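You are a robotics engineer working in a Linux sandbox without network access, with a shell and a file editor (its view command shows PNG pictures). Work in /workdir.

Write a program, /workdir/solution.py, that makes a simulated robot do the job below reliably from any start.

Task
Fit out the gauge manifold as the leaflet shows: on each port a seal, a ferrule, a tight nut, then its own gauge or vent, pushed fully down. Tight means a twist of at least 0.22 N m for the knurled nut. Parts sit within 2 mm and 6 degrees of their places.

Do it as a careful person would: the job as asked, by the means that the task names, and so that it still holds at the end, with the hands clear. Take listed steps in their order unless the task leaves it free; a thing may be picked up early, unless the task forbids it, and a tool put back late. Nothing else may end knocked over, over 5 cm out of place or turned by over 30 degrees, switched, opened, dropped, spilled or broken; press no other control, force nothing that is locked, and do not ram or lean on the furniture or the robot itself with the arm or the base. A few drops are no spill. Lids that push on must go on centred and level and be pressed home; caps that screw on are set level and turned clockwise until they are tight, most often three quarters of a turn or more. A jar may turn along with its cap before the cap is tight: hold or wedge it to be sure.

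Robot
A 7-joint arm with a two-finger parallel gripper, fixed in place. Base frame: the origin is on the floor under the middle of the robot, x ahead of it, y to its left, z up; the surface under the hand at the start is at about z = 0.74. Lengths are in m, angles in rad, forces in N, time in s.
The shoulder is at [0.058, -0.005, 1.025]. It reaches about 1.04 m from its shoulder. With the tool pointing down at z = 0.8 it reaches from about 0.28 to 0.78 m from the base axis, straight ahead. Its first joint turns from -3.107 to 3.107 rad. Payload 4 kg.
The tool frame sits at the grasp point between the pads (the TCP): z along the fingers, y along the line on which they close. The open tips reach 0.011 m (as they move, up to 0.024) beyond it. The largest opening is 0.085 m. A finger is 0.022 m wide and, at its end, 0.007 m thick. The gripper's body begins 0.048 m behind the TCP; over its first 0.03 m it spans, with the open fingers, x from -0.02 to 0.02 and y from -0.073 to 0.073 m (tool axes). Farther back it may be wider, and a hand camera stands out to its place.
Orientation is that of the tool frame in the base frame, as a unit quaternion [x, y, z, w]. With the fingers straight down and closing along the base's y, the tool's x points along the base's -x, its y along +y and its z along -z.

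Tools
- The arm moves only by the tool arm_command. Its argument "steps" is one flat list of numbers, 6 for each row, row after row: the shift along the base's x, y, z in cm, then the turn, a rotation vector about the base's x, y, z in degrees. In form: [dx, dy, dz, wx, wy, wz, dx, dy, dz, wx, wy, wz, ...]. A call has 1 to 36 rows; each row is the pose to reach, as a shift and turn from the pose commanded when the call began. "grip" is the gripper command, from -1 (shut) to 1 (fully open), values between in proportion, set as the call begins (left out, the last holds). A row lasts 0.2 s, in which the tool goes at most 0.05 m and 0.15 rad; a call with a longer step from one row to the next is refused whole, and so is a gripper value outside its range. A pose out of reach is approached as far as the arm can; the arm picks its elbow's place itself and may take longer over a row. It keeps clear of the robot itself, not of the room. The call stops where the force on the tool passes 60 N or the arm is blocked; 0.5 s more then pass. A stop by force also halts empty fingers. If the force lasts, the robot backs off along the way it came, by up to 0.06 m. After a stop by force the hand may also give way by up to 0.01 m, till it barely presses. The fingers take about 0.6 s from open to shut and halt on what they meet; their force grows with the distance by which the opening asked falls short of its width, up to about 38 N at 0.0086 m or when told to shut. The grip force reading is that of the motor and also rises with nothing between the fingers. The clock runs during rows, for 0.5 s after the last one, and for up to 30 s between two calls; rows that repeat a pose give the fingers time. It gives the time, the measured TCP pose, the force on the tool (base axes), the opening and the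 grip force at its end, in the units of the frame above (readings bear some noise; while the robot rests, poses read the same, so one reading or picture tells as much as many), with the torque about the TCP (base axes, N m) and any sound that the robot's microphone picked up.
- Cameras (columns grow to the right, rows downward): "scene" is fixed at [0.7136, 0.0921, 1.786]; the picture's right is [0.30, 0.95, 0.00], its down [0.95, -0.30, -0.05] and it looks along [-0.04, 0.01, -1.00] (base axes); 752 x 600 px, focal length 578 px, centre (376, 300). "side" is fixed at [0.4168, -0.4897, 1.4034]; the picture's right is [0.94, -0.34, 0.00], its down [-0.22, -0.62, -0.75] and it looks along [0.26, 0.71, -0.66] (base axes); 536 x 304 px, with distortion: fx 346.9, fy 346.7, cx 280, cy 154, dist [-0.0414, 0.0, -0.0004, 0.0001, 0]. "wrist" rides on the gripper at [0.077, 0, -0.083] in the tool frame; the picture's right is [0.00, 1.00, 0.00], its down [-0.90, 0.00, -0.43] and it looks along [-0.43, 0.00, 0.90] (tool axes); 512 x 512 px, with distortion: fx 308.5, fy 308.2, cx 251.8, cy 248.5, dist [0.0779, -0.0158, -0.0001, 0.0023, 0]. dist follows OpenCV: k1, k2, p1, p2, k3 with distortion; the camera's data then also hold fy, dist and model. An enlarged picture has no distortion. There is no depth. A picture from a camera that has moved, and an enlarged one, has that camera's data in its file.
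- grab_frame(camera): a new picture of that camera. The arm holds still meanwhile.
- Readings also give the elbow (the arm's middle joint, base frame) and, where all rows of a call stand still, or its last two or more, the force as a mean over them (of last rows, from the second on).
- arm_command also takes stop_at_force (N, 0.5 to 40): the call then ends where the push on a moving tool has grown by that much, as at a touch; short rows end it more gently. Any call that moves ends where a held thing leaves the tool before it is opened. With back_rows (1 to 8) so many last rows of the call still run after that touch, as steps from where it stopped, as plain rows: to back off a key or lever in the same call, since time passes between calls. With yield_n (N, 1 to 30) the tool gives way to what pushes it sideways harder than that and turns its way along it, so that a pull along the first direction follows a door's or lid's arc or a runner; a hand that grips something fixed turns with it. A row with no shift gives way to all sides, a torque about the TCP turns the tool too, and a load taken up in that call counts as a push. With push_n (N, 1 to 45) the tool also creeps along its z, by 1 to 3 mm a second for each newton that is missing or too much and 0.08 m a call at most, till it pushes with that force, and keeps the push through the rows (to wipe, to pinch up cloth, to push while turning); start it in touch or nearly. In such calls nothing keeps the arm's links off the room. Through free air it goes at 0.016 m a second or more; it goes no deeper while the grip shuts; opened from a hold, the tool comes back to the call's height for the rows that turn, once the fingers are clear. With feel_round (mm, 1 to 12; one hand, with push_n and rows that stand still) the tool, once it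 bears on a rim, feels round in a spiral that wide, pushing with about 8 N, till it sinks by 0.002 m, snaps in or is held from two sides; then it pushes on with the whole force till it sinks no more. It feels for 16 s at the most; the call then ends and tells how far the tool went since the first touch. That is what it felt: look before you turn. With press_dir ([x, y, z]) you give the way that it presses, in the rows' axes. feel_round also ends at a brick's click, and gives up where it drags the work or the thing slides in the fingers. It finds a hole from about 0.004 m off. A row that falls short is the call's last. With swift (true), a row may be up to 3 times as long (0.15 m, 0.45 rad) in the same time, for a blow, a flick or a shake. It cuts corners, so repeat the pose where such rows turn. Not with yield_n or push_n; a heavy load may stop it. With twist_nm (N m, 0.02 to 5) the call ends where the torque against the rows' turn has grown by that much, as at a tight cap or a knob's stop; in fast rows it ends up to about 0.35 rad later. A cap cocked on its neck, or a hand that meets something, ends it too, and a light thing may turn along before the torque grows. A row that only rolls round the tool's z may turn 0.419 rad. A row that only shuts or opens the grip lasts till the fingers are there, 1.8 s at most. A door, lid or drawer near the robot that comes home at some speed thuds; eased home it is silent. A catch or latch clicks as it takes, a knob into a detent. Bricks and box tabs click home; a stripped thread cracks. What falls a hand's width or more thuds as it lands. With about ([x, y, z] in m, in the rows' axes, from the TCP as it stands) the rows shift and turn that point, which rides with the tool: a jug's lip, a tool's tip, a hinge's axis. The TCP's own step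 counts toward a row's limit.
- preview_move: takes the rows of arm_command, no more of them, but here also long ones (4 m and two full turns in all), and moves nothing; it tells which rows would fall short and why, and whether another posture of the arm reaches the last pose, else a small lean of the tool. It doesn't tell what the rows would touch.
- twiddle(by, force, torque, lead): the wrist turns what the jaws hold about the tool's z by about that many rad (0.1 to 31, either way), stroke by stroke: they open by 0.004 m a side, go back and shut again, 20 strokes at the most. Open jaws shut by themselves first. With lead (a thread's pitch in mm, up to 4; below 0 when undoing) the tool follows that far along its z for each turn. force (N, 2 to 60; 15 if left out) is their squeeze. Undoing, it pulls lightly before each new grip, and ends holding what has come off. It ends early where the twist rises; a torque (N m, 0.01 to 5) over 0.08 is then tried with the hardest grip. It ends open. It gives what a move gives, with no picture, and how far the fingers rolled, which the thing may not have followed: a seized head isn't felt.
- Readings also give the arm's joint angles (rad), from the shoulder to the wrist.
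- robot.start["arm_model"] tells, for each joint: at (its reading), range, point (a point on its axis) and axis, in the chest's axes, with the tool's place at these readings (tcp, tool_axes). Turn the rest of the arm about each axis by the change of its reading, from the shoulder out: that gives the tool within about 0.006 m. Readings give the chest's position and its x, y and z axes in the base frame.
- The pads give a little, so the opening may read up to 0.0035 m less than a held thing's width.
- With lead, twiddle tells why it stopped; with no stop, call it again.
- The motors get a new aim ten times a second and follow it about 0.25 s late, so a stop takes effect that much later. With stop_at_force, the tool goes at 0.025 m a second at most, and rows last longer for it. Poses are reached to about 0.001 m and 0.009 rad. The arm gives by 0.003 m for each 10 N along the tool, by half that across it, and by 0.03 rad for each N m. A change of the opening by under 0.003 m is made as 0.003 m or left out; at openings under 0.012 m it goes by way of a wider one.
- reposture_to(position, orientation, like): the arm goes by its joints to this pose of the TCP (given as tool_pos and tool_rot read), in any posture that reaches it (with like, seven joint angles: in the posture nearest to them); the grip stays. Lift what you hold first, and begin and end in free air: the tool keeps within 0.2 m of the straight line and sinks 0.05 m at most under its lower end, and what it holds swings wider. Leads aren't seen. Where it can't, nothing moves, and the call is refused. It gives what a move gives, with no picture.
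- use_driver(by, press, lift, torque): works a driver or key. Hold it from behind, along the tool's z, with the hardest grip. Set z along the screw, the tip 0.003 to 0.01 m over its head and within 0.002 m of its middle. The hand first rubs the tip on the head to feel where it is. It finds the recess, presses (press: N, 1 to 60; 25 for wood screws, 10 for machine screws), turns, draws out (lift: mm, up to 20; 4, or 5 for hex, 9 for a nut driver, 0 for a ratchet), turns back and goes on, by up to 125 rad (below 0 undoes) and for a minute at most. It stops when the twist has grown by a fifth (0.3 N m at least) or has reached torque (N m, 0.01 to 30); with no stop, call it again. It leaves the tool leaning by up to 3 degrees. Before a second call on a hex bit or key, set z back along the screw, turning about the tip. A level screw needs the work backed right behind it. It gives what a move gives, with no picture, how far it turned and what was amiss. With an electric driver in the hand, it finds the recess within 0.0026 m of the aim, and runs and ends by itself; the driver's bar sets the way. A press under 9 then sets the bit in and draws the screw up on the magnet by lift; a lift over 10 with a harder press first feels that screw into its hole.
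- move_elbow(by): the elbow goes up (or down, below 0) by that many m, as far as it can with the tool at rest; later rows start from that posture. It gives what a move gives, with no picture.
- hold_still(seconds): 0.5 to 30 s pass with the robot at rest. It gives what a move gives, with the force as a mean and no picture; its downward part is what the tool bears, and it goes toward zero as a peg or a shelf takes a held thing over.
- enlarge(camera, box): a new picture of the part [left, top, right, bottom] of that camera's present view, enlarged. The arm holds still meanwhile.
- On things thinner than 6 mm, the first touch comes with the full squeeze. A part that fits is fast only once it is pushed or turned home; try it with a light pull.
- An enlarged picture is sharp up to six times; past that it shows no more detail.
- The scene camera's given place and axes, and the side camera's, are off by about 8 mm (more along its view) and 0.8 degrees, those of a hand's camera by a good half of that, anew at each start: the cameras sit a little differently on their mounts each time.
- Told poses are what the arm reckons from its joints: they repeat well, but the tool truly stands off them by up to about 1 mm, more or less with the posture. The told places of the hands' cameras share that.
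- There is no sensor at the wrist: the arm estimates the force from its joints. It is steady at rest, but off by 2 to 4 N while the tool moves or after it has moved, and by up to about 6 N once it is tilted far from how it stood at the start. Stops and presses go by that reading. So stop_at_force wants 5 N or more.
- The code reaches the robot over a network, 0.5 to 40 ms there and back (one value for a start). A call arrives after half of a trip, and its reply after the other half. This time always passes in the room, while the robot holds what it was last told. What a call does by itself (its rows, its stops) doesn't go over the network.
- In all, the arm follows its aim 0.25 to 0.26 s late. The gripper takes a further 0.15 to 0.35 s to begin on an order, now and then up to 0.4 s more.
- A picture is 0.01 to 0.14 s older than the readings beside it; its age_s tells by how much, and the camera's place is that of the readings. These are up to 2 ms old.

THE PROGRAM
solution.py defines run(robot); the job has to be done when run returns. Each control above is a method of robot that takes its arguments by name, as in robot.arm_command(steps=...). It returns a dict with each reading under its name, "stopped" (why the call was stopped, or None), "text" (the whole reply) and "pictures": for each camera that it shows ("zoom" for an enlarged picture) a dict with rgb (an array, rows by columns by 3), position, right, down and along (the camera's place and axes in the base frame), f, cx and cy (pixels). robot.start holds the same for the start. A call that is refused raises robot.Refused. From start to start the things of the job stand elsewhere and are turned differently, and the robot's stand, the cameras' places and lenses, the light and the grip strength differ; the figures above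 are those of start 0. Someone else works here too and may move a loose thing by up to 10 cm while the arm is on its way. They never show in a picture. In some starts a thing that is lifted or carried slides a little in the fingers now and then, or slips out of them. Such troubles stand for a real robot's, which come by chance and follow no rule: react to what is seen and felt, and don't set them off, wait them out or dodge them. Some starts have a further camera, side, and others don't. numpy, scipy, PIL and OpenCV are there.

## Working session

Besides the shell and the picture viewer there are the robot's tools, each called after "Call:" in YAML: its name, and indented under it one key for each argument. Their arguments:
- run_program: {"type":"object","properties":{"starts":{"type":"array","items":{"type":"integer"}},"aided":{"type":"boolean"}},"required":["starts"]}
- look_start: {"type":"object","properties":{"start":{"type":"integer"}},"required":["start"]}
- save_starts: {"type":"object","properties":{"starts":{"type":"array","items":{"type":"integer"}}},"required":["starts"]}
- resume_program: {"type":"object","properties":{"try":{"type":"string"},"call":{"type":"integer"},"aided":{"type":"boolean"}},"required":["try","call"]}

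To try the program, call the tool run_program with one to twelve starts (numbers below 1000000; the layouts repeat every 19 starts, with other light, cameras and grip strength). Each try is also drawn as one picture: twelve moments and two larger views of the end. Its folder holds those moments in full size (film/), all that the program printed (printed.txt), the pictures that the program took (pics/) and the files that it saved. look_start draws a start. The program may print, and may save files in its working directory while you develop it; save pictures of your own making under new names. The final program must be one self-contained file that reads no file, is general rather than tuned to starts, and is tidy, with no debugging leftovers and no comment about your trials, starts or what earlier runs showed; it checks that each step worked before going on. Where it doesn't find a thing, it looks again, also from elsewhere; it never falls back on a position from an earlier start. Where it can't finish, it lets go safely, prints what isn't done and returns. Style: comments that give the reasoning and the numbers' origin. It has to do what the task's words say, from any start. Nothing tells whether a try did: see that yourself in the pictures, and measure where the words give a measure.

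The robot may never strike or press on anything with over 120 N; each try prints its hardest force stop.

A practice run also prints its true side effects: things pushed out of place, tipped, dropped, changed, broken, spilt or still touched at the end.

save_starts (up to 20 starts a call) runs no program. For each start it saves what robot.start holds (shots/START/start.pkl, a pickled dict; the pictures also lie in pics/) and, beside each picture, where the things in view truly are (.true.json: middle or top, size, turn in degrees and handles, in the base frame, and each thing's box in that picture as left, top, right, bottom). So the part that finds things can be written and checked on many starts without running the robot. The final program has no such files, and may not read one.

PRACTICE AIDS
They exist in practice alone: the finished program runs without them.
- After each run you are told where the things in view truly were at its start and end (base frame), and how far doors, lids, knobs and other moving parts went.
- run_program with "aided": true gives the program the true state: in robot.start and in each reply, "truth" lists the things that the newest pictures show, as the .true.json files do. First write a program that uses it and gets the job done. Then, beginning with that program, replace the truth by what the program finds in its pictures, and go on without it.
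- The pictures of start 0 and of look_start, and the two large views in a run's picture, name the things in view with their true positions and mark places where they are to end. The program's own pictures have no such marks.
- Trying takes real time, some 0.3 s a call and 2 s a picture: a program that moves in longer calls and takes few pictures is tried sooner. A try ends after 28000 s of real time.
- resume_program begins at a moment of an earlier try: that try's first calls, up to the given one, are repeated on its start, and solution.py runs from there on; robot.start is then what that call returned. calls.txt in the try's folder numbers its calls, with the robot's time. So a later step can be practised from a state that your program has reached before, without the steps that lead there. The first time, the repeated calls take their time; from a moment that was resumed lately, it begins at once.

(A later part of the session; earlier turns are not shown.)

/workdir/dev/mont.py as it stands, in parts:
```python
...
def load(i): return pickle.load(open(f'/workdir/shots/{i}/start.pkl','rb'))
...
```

View /workdir/v/m0.png

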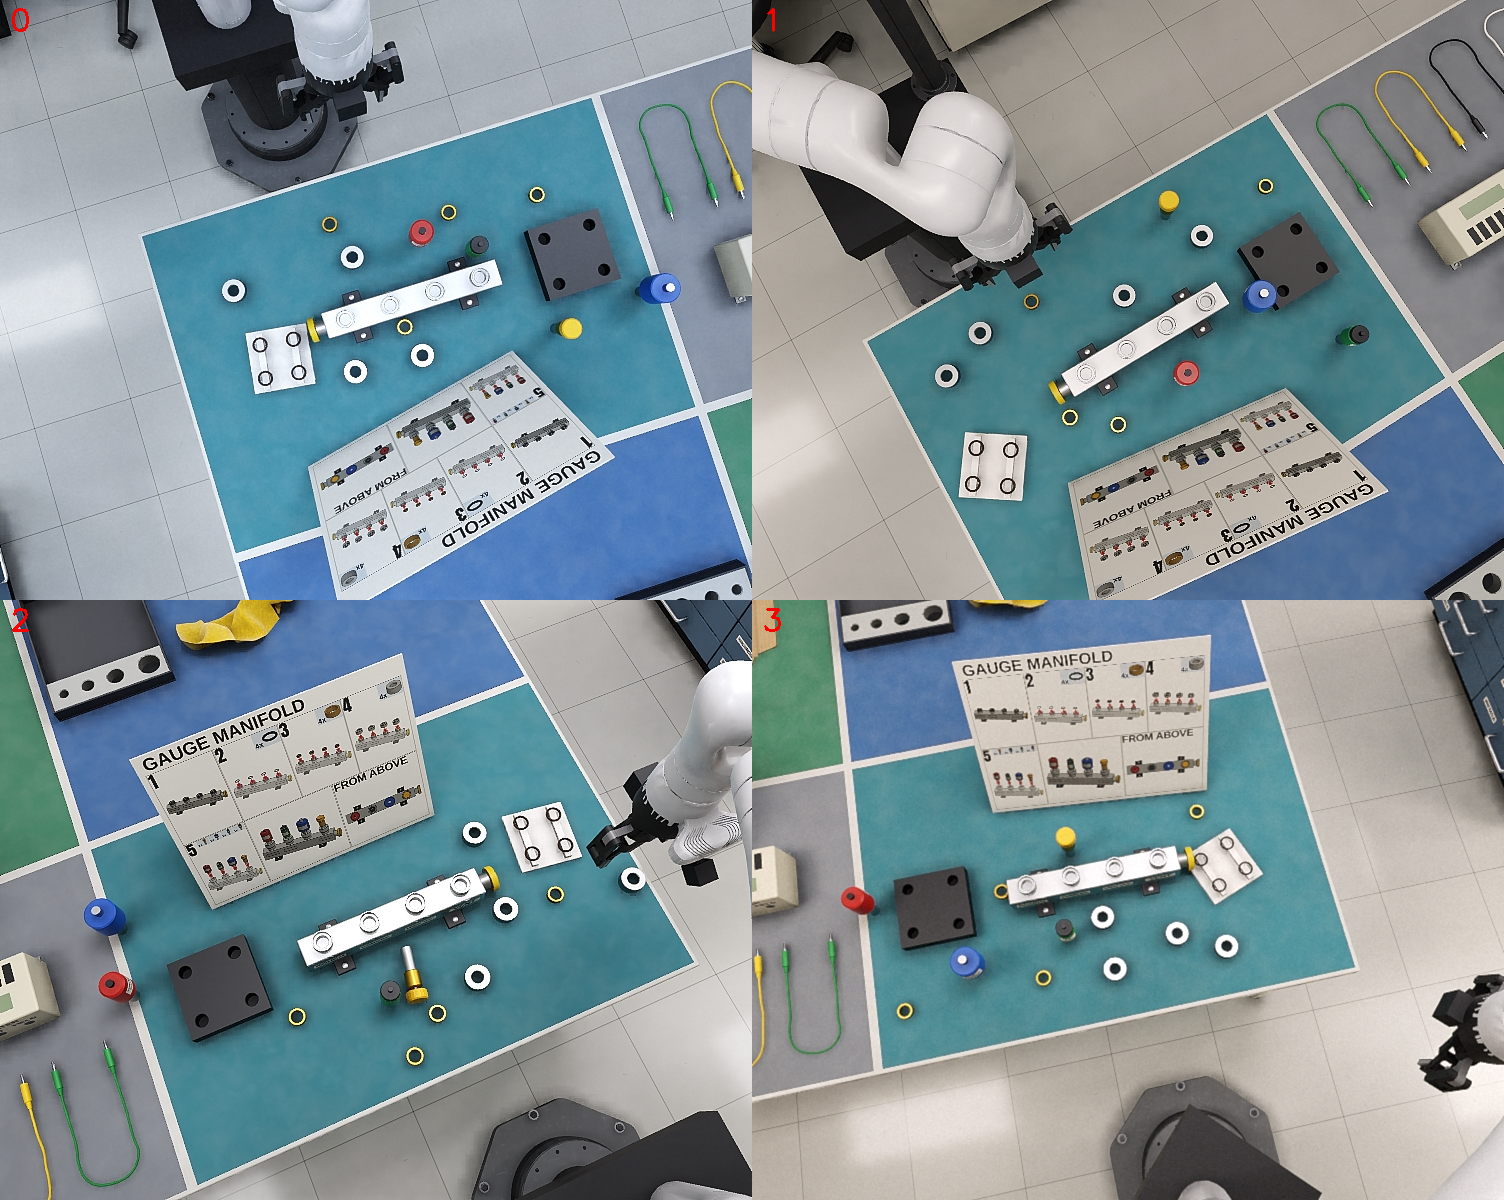

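View /workdir/v/m4.png

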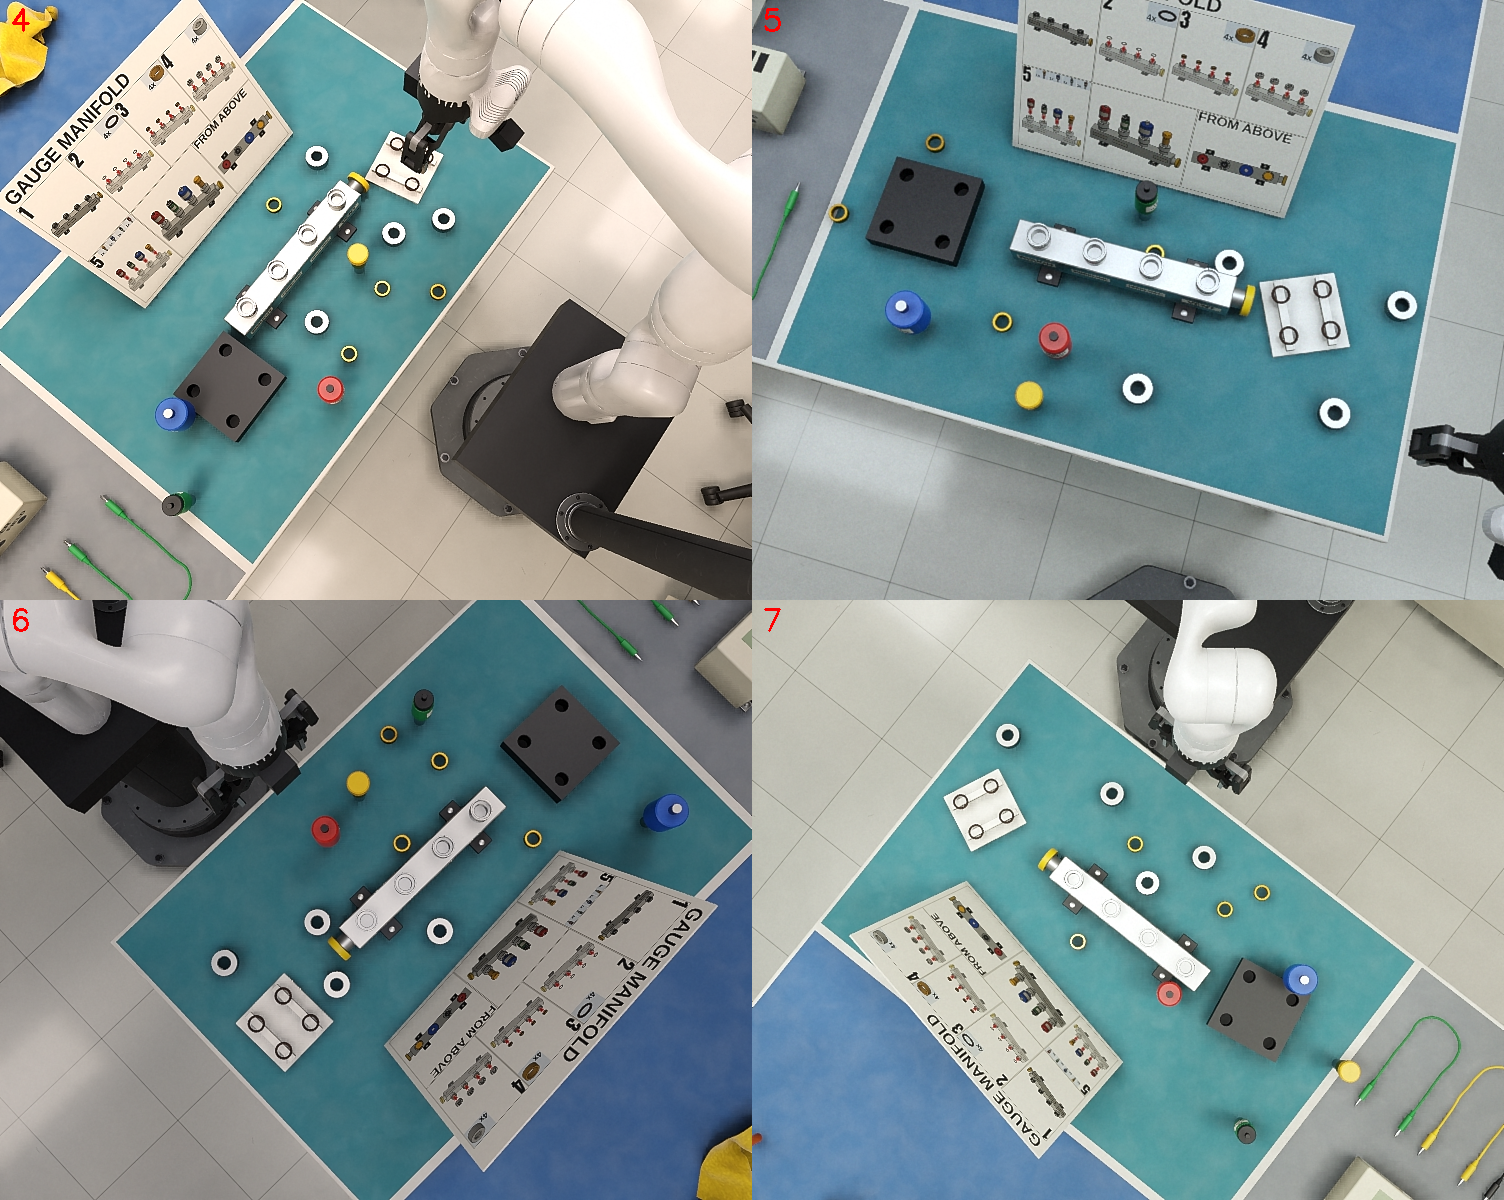

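View /workdir/v/m8.png

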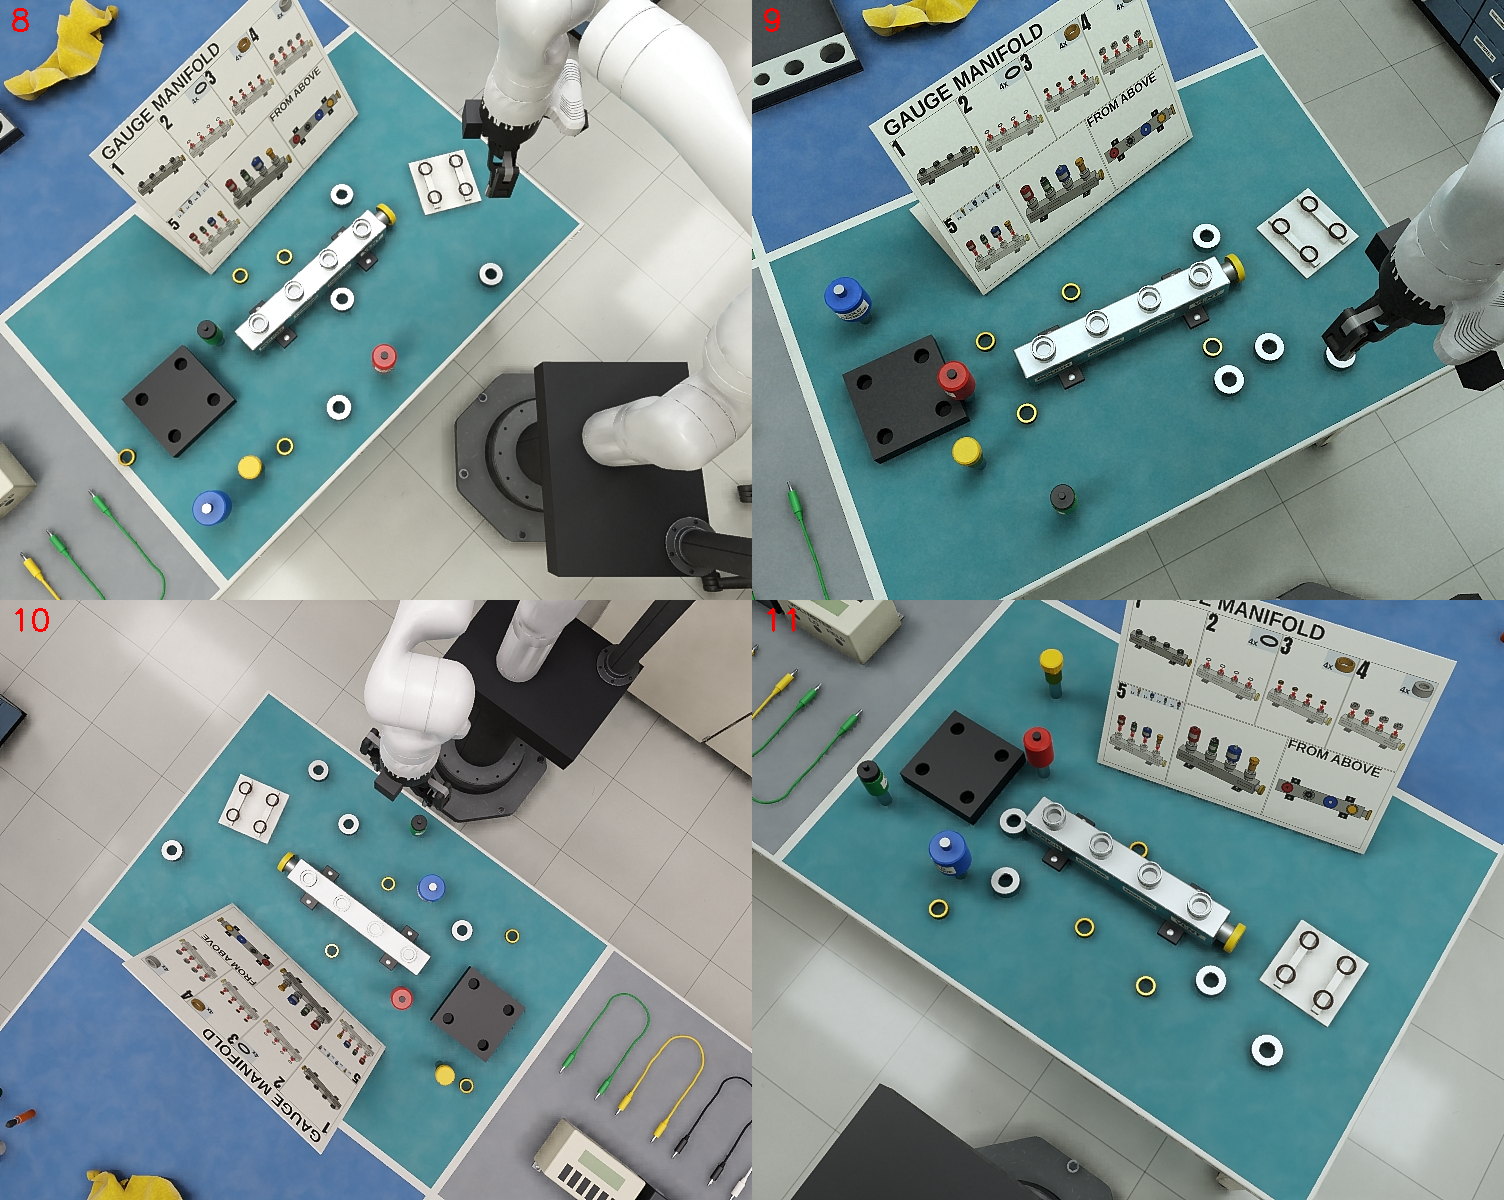

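View /workdir/v/m12.png

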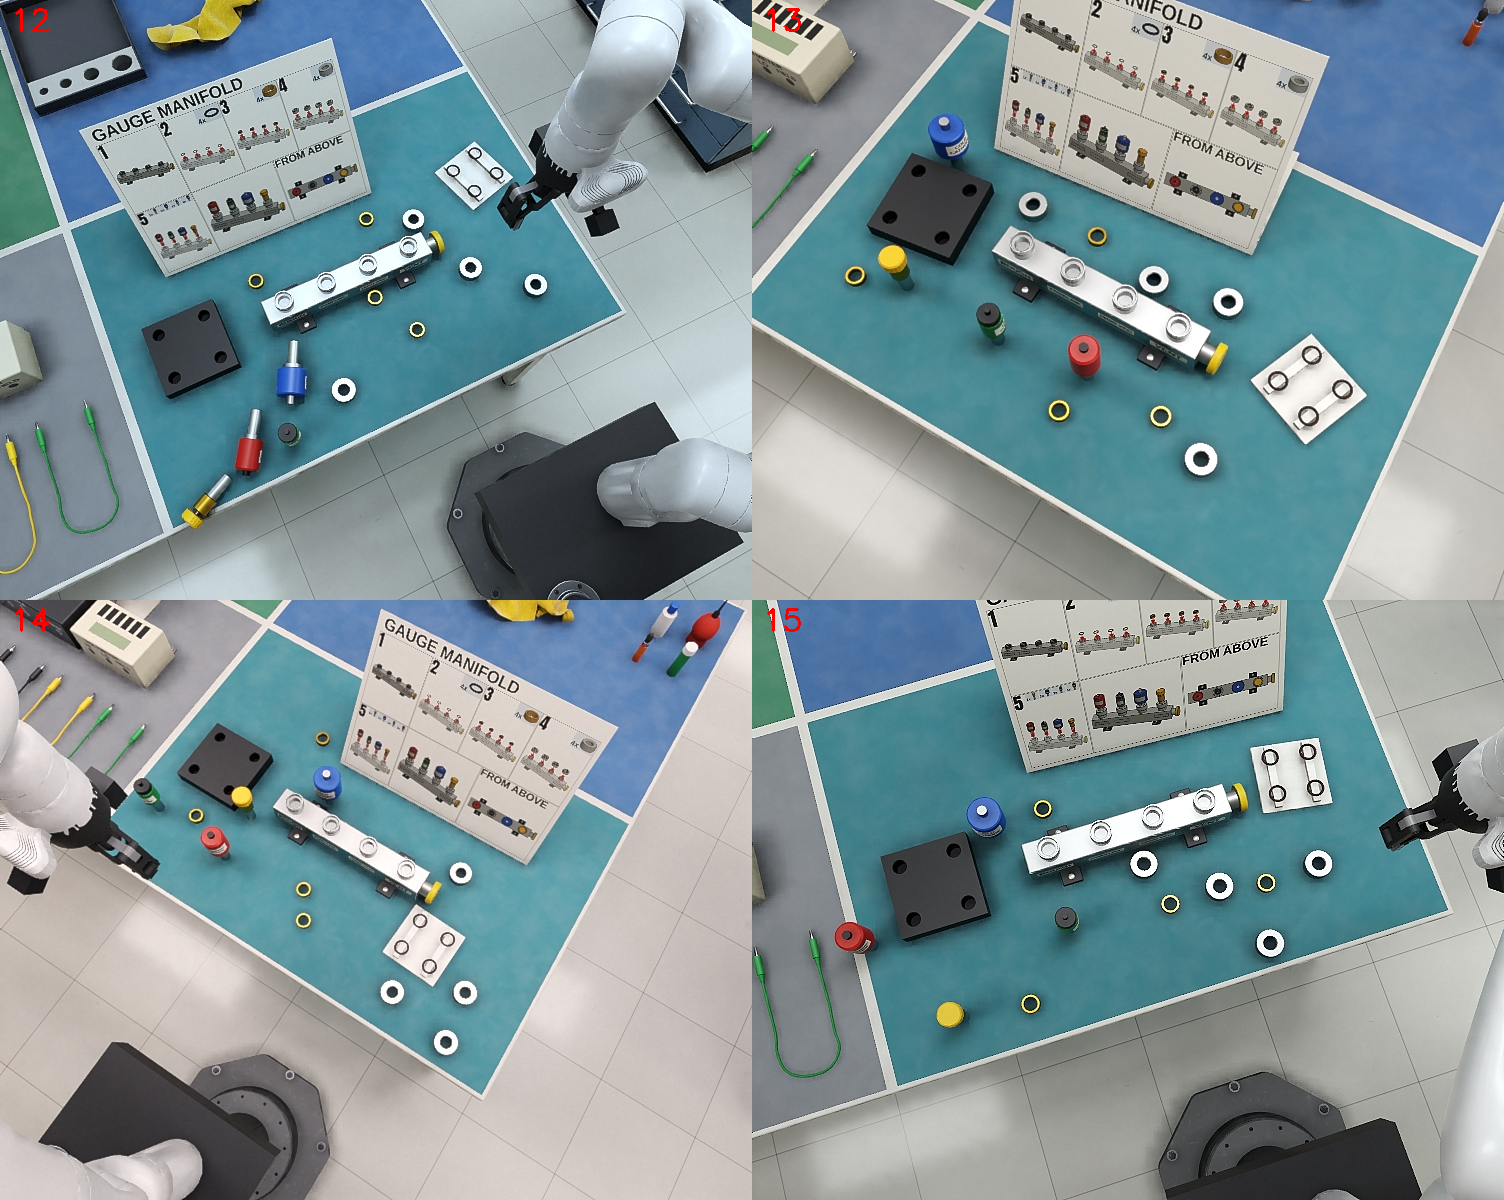

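View /workdir/v/m16.png

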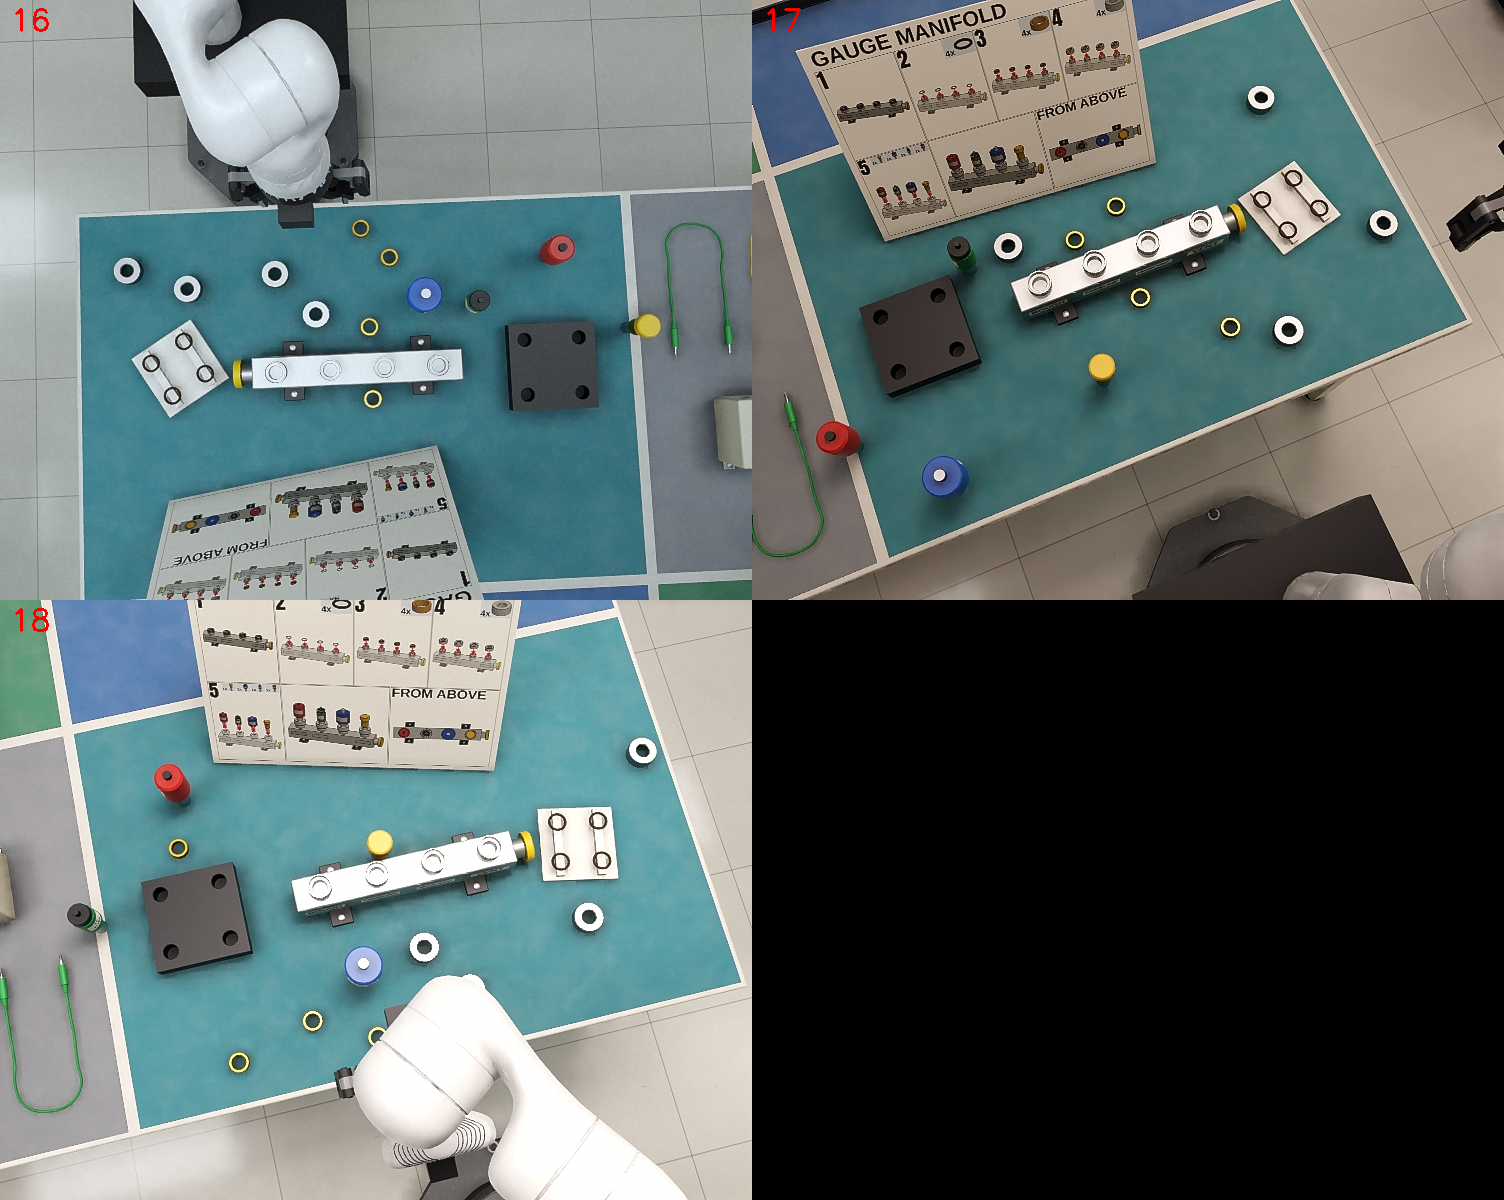

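```bash
cd /workdir; python3 -c "
import json
for i in range(19):
    th={}
    for c in ['scene','wrist','side']:
        for t in json.load(open(f'shots/{i}/pics/000_{c}.true.json'))['things']:
            th[(t['name'],tuple(t['centre']))]=t
    print(i,len(th))
    g={}
    for k,t in sorted(th.items()):
        g.setdefault(k[0],[]).append(t)
    s=''
    for n,l in g.items():
        s+='  '+n.split()[0][:7]+n.split()[-1][:1]+':'+' '.join('(%d,%d,%d%s)'%(t['centre'][0]*1000,t['centre'][1]*1000,t['foot_top_z'][0]*1000,(' T%d Y%d %s'%(t['tilt'],t['yaw'],t['size']) if t['tilt']>2 else '')) for t in l)
    print(s)
"
```

```text
0 16
  brassf:(511,61,740) (554,274,740) (571,437,740) (728,135,740)  coldg:(795,562,740)  knurledn:(575,-137,740) (581,83,740) (777,28,740) (786,149,740)  rubbers:(682,-120,755) (690,-61,755) (741,-128,755) (749,-69,755)  thermalg:(585,206,740)  thermocg:(634,291,740)  ventf:(812,394,740)
1 16
  brassf:(418,119,740) (452,607,740) (633,76,740) (687,142,740)  coldg:(625,462,740)  knurledn:(423,13,740) (459,-74,740) (474,449,740) (496,269,740)  rubbers:(595,-89,755) (629,-39,755) (644,-123,755) (678,-73,755)  thermalg:(671,284,740)  thermocg:(766,567,740)  ventf:(402,415,740)
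2 16
  brassf:(422,264,740) (468,203,740) (553,412,740) (572,-65,740)  coldg:(809,632,740)  knurledn:(495,120,740) (542,-195,740) (580,26,740) (726,14,740)  rubbers:(643,-120,755) (651,-60,755) (702,-128,755) (711,-69,755)  thermalg:(691,646,740)  thermocg:(518,265,740)  ventf:(542,216,730 T84 Y111 [0.034, 0.034, 0.092])
3 16
  brassf:(440,-596,740) (503,-170,740) (663,-260,740) (677,14,740)  coldg:(614,-118,740)  knurledn:(256,-398,740) (344,-369,740) (403,-253,740) (475,-321,740)  rubbers:(302,-544,755) (326,-489,755) (357,-568,755) (381,-514,755)  thermalg:(844,-100,740)  thermocg:(506,-257,740)  ventf:(600,-395,740)
4 16
  brassf:(354,2,740) (411,183,740) (436,56,740) (688,50,740)  coldg:(560,429,740)  knurledn:(424,-111,740) (479,-36,740) (489,174,740) (682,-70,740)  rubbers:(509,-131,755) (520,-190,755) (568,-120,755) (579,-179,755)  thermalg:(390,252,740)  thermocg:(471,528,740)  ventf:(491,51,740)
5 16
  brassf:(518,404,740) (610,686,740) (674,223,740) (755,587,740)  coldg:(484,513,740)  knurledn:(477,194,740) (517,-73,740) (686,116,740) (692,-133,740)  rubbers:(605,11,755) (629,-44,755) (661,35,755) (684,-20,755)  thermalg:(500,313,740)  thermocg:(731,253,740)  ventf:(421,324,740)
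6 16
  brassf:(441,326,740) (529,355,740) (583,217,740) (724,374,740)  coldg:(832,526,740)  knurledn:(526,-117,740) (581,33,740) (673,-13,740) (725,162,740)  rubbers:(627,-86,755) (629,-146,755) (687,-84,755) (689,-144,755)  thermalg:(497,139,740)  thermocg:(457,380,740)  ventf:(479,223,740)
7 16
  brassf:(449,408,740) (512,375,740) (518,180,740) (715,207,740)  coldg:(533,541,740)  knurledn:(463,290,740) (474,94,740) (506,-116,740) (560,240,740)  rubbers:(595,-82,755) (620,-28,755) (650,-107,755) (675,-52,755)  thermalg:(686,384,740)  thermocg:(787,623,740)  ventf:(603,693,740)
8 16
  brassf:(603,15,740) (618,-319,740) (695,-282,740) (863,33,740)  coldg:(701,109,740)  knurledn:(248,-284,740) (512,-237,740) (515,-49,740) (516,-438,740)  rubbers:(287,-450,755) (303,-507,755) (345,-433,755) (361,-491,755)  thermalg:(440,-120,740)  thermocg:(726,-164,740)  ventf:(645,50,740)
9 16
  brassf:(600,11,740) (631,287,740) (754,297,740) (768,156,740)  coldg:(869,441,740)  knurledn:(507,-142,740) (546,16,740) (562,-58,740) (755,-64,740)  rubbers:(660,-185,755) (674,-243,755) (719,-171,755) (732,-230,755)  thermalg:(693,350,740)  thermocg:(493,288,740)  ventf:(599,372,740)
10 16
  brassf:(530,326,740) (596,65,740) (770,57,740) (821,427,740)  coldg:(560,138,740)  knurledn:(497,-186,740) (548,-70,740) (582,238,740) (805,-320,740)  rubbers:(602,-223,755) (616,-281,755) (660,-209,755) (674,-267,755)  thermalg:(758,216,740)  thermocg:(476,46,740)  ventf:(821,364,740)
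11 16
  brassf:(396,302,740) (466,-4,740) (489,114,740) (629,117,740)  coldg:(458,312,740)  knurledn:(481,-185,740) (481,246,740) (520,-74,740) (564,292,740)  rubbers:(582,-214,755) (585,-154,755) (642,-217,755) (644,-157,755)  thermalg:(659,309,740)  thermocg:(489,478,740)  ventf:(785,376,740)
12 16
  brassf:(455,185,740) (543,226,740) (667,410,740) (695,172,740)  coldg:(476,417,730 T90 Y-116 [0.05, 0.05, 0.11])  knurledn:(411,349,740) (436,-48,740) (517,43,740) (651,93,740)  rubbers:(655,-40,755) (671,-98,755) (712,-24,755) (729,-82,755)  thermalg:(398,524,732 T90 Y-121 [0.04, 0.04, 0.108])  thermocg:(373,459,740)  ventf:(344,621,726 T84 Y-162 [0.034, 0.034, 0.092])
13 16
  brassf:(526,128,740) (549,479,740) (585,8,740) (773,216,740)  coldg:(776,462,740)  knurledn:(560,-64,740) (750,110,740) (767,321,740) (771,5,740)  rubbers:(679,-159,755) (702,-104,755) (734,-182,755) (758,-127,755)  thermalg:(589,123,740)  thermocg:(571,254,740)  ventf:(576,410,740)
14 16
  brassf:(519,56,740) (568,89,740) (581,349,740) (854,237,740)  coldg:(749,149,740)  knurledn:(470,-275,740) (493,-151,740) (561,-261,740) (750,-144,740)  rubbers:(567,-184,755) (570,-124,755) (627,-187,755) (630,-127,755)  thermalg:(545,254,740)  thermocg:(558,423,740)  ventf:(639,261,740)
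15 16
  brassf:(483,323,740) (550,-70,740) (563,79,740) (766,221,740)  coldg:(755,302,740)  knurledn:(461,-43,740) (553,-154,740) (566,1,740) (633,99,740)  rubbers:(668,-191,755) (677,-132,755) (727,-200,755) (736,-141,755)  thermalg:(640,527,740)  thermocg:(576,234,740)  ventf:(495,424,740)
16 16
  brassf:(416,224,740) (464,267,740) (572,231,740) (684,231,740)  coldg:(531,313,740)  knurledn:(468,-142,740) (484,87,740) (501,-50,740) (549,148,740)  rubbers:(582,-57,755) (614,-108,755) (633,-25,755) (665,-76,755)  thermalg:(473,514,740)  thermocg:(544,392,740)  ventf:(591,636,740)
17 16
  brassf:(444,-50,740) (533,52,740) (651,107,740) (678,31,740)  coldg:(386,378,740)  knurledn:(407,-122,740) (502,-322,740) (675,201,740) (760,-244,740)  rubbers:(545,-187,755) (559,-245,755) (603,-173,755) (617,-231,755)  thermalg:(483,490,740)  thermocg:(667,264,740)  ventf:(442,145,740)
18 16
  brassf:(473,198,740) (484,392,740) (516,282,740) (805,418,740)  coldg:(564,197,740)  knurledn:(507,58,740) (567,-133,740) (579,106,740) (791,-284,740)  rubbers:(642,-175,755) (655,-117,755) (701,-187,755) (713,-129,755)  thermalg:(877,398,740)  thermocg:(717,548,740)  ventf:(722,137,740)
```

```bash
cd /workdir; cat > solution.py <<'E'
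import numpy as np, cv2, pickle
from scipy.spatial.transform import Rotation as Rot
def down(yaw=0, pitch=0):
    return Rot.from_euler('z',yaw,degrees=True)*Rot.from_euler('y',pitch,degrees=True)*Rot.from_quat([0,1,0,0])
class A:
    def __init__(s,robot):
        s.r=robot; s.p=np.array(robot.start['tool_pos']); s.R=Rot.from_quat(robot.start['tool_rot'])
    def go(s,p,R=None,**k):
        R=s.R if R is None else R
        d=np.array(p)-s.p; w=(R*s.R.inv()).as_rotvec()
        n=int(max(1,np.ceil(np.linalg.norm(d)/0.04),np.ceil(np.linalg.norm(w)/0.13)))
        st=[]
        for i in range(1,n+1): st+=list(d*100*i/n)+list(np.degrees(w)*i/n)
        o=s.r.arm_command(steps=[float(x) for x in st],**k)
        s.p=np.array(p,float); s.R=R
        print(o['text'], list(o.keys()), list(o.get('pictures',{})))
        return o
def run(robot):
    print(robot.start.keys()); print(robot.start.get('truth'))
    a=A(robot)
    o=robot.enlarge(camera='scene',box=[300,340,620,600]); print(o['text'], o.keys(), {k:v for k,v in o['pictures']['zoom'].items() if k!='rgb'}, o['pictures']['zoom']['rgb'].shape)
    o=robot.enlarge(camera='side',box=[240,100,380,260]); print(o['pictures']['zoom']['rgb'].shape)
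    a.go([0.68,0.1,1.0],down(0,-35))
    robot.enlarge(camera='wrist',box=[0,0,512,512])
    a.go([0.67,0.07,0.86],down(0,0))
    o=robot.grab_frame(camera='wrist');print(o['text'], o.keys())
    o=robot.enlarge(camera='wrist',box=[166,150,336,320]); print({k:v for k,v in o['pictures']['zoom'].items() if k!='rgb'}, o['pictures']['zoom']['rgb'].shape)
    a.go([0.715,-0.095,0.86],down(0,0))
    a.go([0.715,-0.095,0.80],down(0,0))
    robot.grab_frame(camera='wrist')
    robot.enlarge(camera='wrist',box=[126,130,376,380])
E
```

```text
(no output)
```

Call:
run_program:
  starts: [0]
  aided: true

```text
start 0: the program ran to its end; ended at 6 s after 11 calls; force stops 0; side effects: none; picture: runs/002_start0/film.png
truly, at the start (base frame, m): rubber seal middle [0.741, -0.128, 0.757], turned -98.0 degrees; brass ferrule middle [0.728, 0.135, 0.745], turned 113.0 degrees; thermal gauge middle [0.585, 0.206, 0.794], turned 79.0 degrees; rubber seal middle [0.749, -0.069, 0.757], turned -98.0 degrees; brass ferrule middle [0.511, 0.061, 0.745], turned -15.0 degrees; thermocouple gauge middle [0.634, 0.291, 0.793], turned 178.0 degrees; rubber seal middle [0.682, -0.12, 0.757], turned -98.0 degrees; brass ferrule middle [0.571, 0.437, 0.745], turned 134.0 degrees; cold cathode gauge middle [0.795, 0.562, 0.795], turned -150.0 degrees; rubber seal middle [0.69, -0.061, 0.757], turned -98.0 degrees; brass ferrule middle [0.554, 0.274, 0.745], turned 85.0 degrees; vent fitting middle [0.812, 0.394, 0.786], turned 4.0 degrees; knurled nut middle [0.581, 0.083, 0.749], turned 25.0 degrees; knurled nut middle [0.777, 0.028, 0.749], turned -146.0 degrees; knurled nut middle [0.786, 0.149, 0.749], turned -101.0 degrees; knurled nut middle [0.575, -0.137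, 0.749], turned -13.0 degrees
truly, at the end (base frame, m): rubber seal middle [0.741, -0.128, 0.757], turned -98.0 degrees; brass ferrule middle [0.728, 0.135, 0.745], turned 113.0 degrees; thermal gauge middle [0.585, 0.206, 0.794], turned 79.0 degrees; rubber seal middle [0.749, -0.069, 0.757], turned -98.0 degrees; brass ferrule middle [0.511, 0.061, 0.745], turned -15.0 degrees; thermocouple gauge middle [0.634, 0.291, 0.793], turned 178.0 degrees; rubber seal middle [0.682, -0.12, 0.757], turned -98.0 degrees; brass ferrule middle [0.571, 0.437, 0.745], turned 134.0 degrees; cold cathode gauge middle [0.795, 0.562, 0.795], turned -150.0 degrees; rubber seal middle [0.69, -0.061, 0.757], turned -98.0 degrees; brass ferrule middle [0.554, 0.274, 0.745], turned 85.0 degrees; vent fitting middle [0.812, 0.394, 0.786], turned 4.0 degrees; knurled nut middle [0.581, 0.083, 0.749], turned 25.0 degrees; knurled nut middle [0.777, 0.028, 0.749], turned -146.0 degrees; knurled nut middle [0.786, 0.149, 0.749], turned -101.0 degrees; knurled nut middle [0.575, -0.137, 0.749], turned -13.0 degrees
ol_pos', 'tool_rot', 'ft_force', 'moment', 'width', 'gripper_force', 'joint angles', 'elbow', "joints allow a turn about the tool's z of", 'chest position', 'chest axes', 'truth', 'pictures'] []
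time_s: 3.5
tool_pos: [0.67, 0.0709, 0.86]
tool_rot: [-0.002, 1.0, 0.003, 0.002]
ft_force: [0.0, -0.3, -1.1]
moment: [0.24, 0.22, -0.03]
width: 0.0851
gripper_force: 0.1
joint angles: [-0.195, 0.998, -0.749, 1.079, 0.637, 1.274, 2.665]
elbow: [0.403, -0.0748, 1.2561]
joints allow a turn about the tool's z of: [6.283, -0.524]
chest position: [0.0001, -0.0001, 1.0248]
chest axes: [[1.0, 0.0, 0.0], [0.0, 1.0, 0.0], [0.0, 0.0, 1.0]] ['stopped', 'text', 'time_s', 'tool_pos', 'tool_rot', 'ft_force', 'moment', 'width', 'gripper_force', 'joint angles', 'elbow', "joints allow a turn about the tool's z of", 'chest position', 'chest axes', 'truth', 'pictures'] []
taken dict_keys(['stopped', 'text', 'taken', 'truth', 'pictures'])
{'position': array([0.5921, 0.0702, 0.943 ]), 'right': array([-0.0031,  1.    ,  0.0041]), 'down': array([0.9018, 0.001 , 0.432 ]), 'along': array([ 0.432 ,  0.005 , -0.9018]), 'f': 933.9, 'cx': 258.8, 'cy': 296.0, 'age_s': 0.035} (512, 512, 3)
time_s: 5.1
tool_pos: [0.7144, -0.0953, 0.8601]
tool_rot: [-0.001, 1.0, 0.002, 0.001]
ft_force: [0.3, -0.4, -0.1]
moment: [0.2, 0.17, -0.11]
width: 0.0851
gripper_force: 0.0
joint angles: [-0.372, 1.108, -0.731, 0.792, 0.648, 1.407, 3.014]
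elbow: [0.4059, -0.1432, 1.2161]
joints allow a turn about the tool's z of: [6.283, 0.0]
chest position: [0.0001, -0.0001, 1.0248]
chest axes: [[1.0, 0.0, 0.0], [0.0, 1.0, 0.0], [0.0, 0.0, 1.0]] ['stopped', 'text', 'time_s', 'tool_pos', 'tool_rot', 'ft_force', 'moment', 'width', 'gripper_force', 'joint angles', 'elbow', "joints allow a turn about the tool's z of", 'chest position', 'chest axes', 'truth', 'pictures'] []
time_s: 6.0
tool_pos: [0.7148, -0.0952, 0.8004]
tool_rot: [-0.001, 1.0, -0.002, 0.001]
ft_force: [0.4, 0.9, 1.6]
moment: [-0.04, 0.2, -0.07]
width: 0.0851
gripper_force: 0.0
joint angles: [-0.375, 1.168, -0.703, 0.862, 0.672, 1.29, 2.981]
elbow: [0.4159, -0.1479, 1.1929]
joints allow a turn about the tool's z of: [6.283, -0.175]
chest position: [0.0, -0.0001, 1.0248]
chest axes: [[1.0, 0.0, 0.0001], [0.0, 1.0, 0.0], [-0.0001, 0.0, 1.0]] ['stopped', 'text', 'time_s', 'tool_pos', 'tool_rot', 'ft_force', 'moment', 'width', 'gripper_force', 'joint angles', 'elbow', "joints allow a turn about the tool's z of", 'chest position', 'chest axes', 'truth', 'pictures'] []
```

```bash
cd /workdir; ls -R runs/002_start0 | head -60; cat runs/002_start0/calls.txt; head -c 5000 runs/002_start0/printed.txt
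```

```text
runs/002_start0:
calls.txt
film
film.png
pics
printed.txt
solution.py

runs/002_start0/film:
00_0s.png
01_0s.png
02_0s.png
03_5s.png
04_5s.png
05_5s.png
06_5s.png
07_5s.png
08_5s.png
09_6s.png
10_6s.png
11_6s.png

runs/002_start0/pics:
000_scene.json
000_scene.png
000_side.json
000_side.png
000_wrist.json
000_wrist.png
001_zoom.json
001_zoom.png
002_zoom.json
002_zoom.png
004_zoom.json
004_zoom.png
006_wrist.json
006_wrist.png
007_zoom.json
007_zoom.png
011_wrist.json
011_wrist.png
012_zoom.json
012_zoom.png
1 0.1 s enlarge
2 0.1 s enlarge
3 2.0 s arm_command
4 2.0 s enlarge
5 3.5 s arm_command
6 3.5 s grab_frame
7 3.6 s enlarge
8 5.1 s arm_command
9 6.0 s arm_command
10 6.0 s grab_frame
11 6.0 s enlarge
dict_keys(['stopped', 'text', 'time_s', 'tool_pos', 'tool_rot', 'ft_force', 'moment', 'width', 'gripper_force', 'joint angles', 'elbow', 'chest position', 'chest axes', 'truth', 'pictures', 'arm_model'])
[{'name': 'rubber seal', 'centre': [0.741, -0.128, 0.757], 'size': [0.028, 0.028, 0.004], 'yaw': -98.0, 'tilt': 0, 'foot_top_z': [0.755, 0.759]}, {'name': 'brass ferrule', 'centre': [0.728, 0.135, 0.745], 'size': [0.028, 0.028, 0.01], 'yaw': 113.0, 'tilt': 0, 'foot_top_z': [0.74, 0.75]}, {'name': 'thermal gauge', 'centre': [0.585, 0.206, 0.794], 'size': [0.04, 0.04, 0.108], 'yaw': 79.0, 'tilt': 0, 'foot_top_z': [0.74, 0.848]}, {'name': 'rubber seal', 'centre': [0.749, -0.069, 0.757], 'size': [0.028, 0.028, 0.004], 'yaw': -98.0, 'tilt': 0, 'foot_top_z': [0.755, 0.759]}, {'name': 'brass ferrule', 'centre': [0.511, 0.061, 0.745], 'size': [0.028, 0.028, 0.01], 'yaw': -15.0, 'tilt': 0, 'foot_top_z': [0.74, 0.75]}, {'name': 'thermocouple gauge', 'centre': [0.634, 0.291, 0.793], 'size': [0.032, 0.032, 0.105], 'yaw': 178.0, 'tilt': 0, 'foot_top_z': [0.74, 0.845]}, {'name':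 'rubber seal', 'centre': [0.682, -0.12, 0.757], 'size': [0.028, 0.028, 0.004], 'yaw': -98.0, 'tilt': 0, 'foot_top_z': [0.755, 0.759]}, {'name': 'brass ferrule', 'centre': [0.571, 0.437, 0.745], 'size': [0.028, 0.028, 0.01], 'yaw': 134.0, 'tilt': 0, 'foot_top_z': [0.74, 0.75]}, {'name': 'cold cathode gauge', 'centre': [0.795, 0.562, 0.795], 'size': [0.05, 0.05, 0.11], 'yaw': -150.0, 'tilt': 0, 'foot_top_z': [0.74, 0.85]}, {'name': 'rubber seal', 'centre': [0.69, -0.061, 0.757], 'size': [0.028, 0.028, 0.004], 'yaw': -98.0, 'tilt': 0, 'foot_top_z': [0.755, 0.759]}, {'name': 'brass ferrule', 'centre': [0.554, 0.274, 0.745], 'size': [0.028, 0.028, 0.01], 'yaw': 85.0, 'tilt': 0, 'foot_top_z': [0.74, 0.75]}, {'name': 'vent fitting', 'centre': [0.812, 0.394, 0.786], 'size': [0.034, 0.034, 0.092], 'yaw': 4.0, 'tilt': 0, 'foot_top_z': [0.74, 0.832]}, {'name': 'knurled nut', 'centre': [0.581, 0.083, 0.749], 'size': [0.041, 0.041, 0.018], 'yaw': 25.0, 'tilt': 0, 'foot_top_z': [0.74, 0.758]}, {'name': 'knurled nut', 'centre': [0.777, 0.028, 0.749], 'size': [0.041, 0.041, 0.018], 'yaw': -146.0, 'tilt': 0, 'foot_top_z': [0.74, 0.758]}, {'name': 'knurled nut', 'centre': [0.786, 0.149, 0.749], 'size': [0.041, 0.041, 0.018], 'yaw': -101.0, 'tilt': 0, 'foot_top_z': [0.74, 0.758]}, {'name': 'knurled nut', 'centre': [0.575, -0.137, 0.749], 'size': [0.041, 0.041, 0.018], 'yaw': -13.0, 'tilt': 0, 'foot_top_z': [0.74, 0.758]}]
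2.31 times; it has an f, cx and cy of its own dict_keys(['stopped', 'text', '2.31 times; it has an f, cx and cy of its own', 'truth', 'pictures']) {'position': array([0.7136, 0.0921, 1.786 ]), 'right': array([0.3022, 0.9532, 0.    ]), 'down': array([ 0.9522, -0.3019, -0.0468]), 'along': array([-0.0447,  0.0142, -0.9989]), 'f': 1333.5, 'cx': 182.2, 'cy': -92.3, 'age_s': 0.067} (600, 752, 3)
(306, 536, 3)
time_s: 2.0
tool_pos: [0.6801, 0.1001, 1.0]
tool_rot: [0.0, 0.954, -0.001, 0.3]
ft_force: [0.4, -0.3, 0.4]
moment: [0.13, 0.11, 0.05]
width: 0.0851
gripper_force: 0.1
joint angles: [-0.23, 0.539, -0.693, 1.616, 0.894, 0.658, 2.244]
elbow: [0.265, -0.0549, 1.3881]
joints allow a turn about the tool's z of: [6.283, -1.047]
chest position: [0.0001, -0.0001, 1.0248]
chest axes: [[1.0, 0.0, 0.0], [0.0, 1.0, 0.0], [0.0, 0.0, 1.0]] ['stopped', 'text', 'time_s', 'tool_pos', 'tool_rot', 'ft_force', 'moment', 'width', 'gripper_force', 'joint angles', 'elbow', "joints allow a turn about the tool's z of", 'chest position', 'chest axes', 'truth', 'pictures'] []
time_s: 3.5
tool_pos: [0.67, 0.0709, 0.86]
tool_rot: [-0.002, 1.0, 0.003, 0.002]
ft_force: [0.0, -0.3, -1.1]
moment: [0.24, 0.22, -0.03]
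width: 0.0851
gripper_force: 0.1
joint angles: [-0.195, 0.998, -0.749, 1.079, 0.637, 1.274, 2.665]
elbow: [0.403, -0.0748, 1.2561]
joints allow a turn about the tool's z of: [6.283, -0.524]
chest position: [0.0001, -0.0001, 1.0248]
chest axes: [[1.0, 0.0, 0.0], [0.0, 1.0, 0.0], [0.0, 0.0, 1.0]] ['stopped', 'text', 'time_s', 'tool_pos', 'tool_rot', 'ft_force', 'moment', 'width', 'gripper_force', 'joint angles', 'elbow', "joints allow a turn about the tool's z of", 'chest position', 'chest axes', 'truth', 'pictures'] []
taken dict_keys(['stopped', 'text', 'taken', 'truth', 'pictures'])
{'position': array([0.5921, 0.0702, 0.943 ]), 'right': array([-0.0031,  1.    ,  0.0041]), 'down': array([0.9018, 0.001 , 0.432 ]), 'along': array([ 0.432 ,  0.005 , -0.9018]), 'f': 933.9, 'cx': 258.8, 'cy': 296.0, 'age_s': 0.035} (512, 512, 3)
time_s: 5.1
tool_pos: [0.7144, -0.0953, 0.8601]
tool_rot: [-0.001, 1.0, 0.002, 0.001]
ft_force: [0.3, -0.4, -0.1]
moment: [0.2, 0.17, -0.11]
width: 0.0851
gripper_force: 0.0
joint angles: [-0.372, 1.108, -0.731, 0.792, 0.648, 1.407, 3.014]
elbow: [0.4059, -0.1432, 1.2161]
joints allow a turn about the tool's z of: [6.283, 0.0]
chest position: [0.0001, -0.0001, 1.0248]
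chest axes: [[1.0, 0.0, 0.0], [0.0, 1.0, 0.0], [0.0, 0.0, 1.0]] ['stopped', 'text',
```

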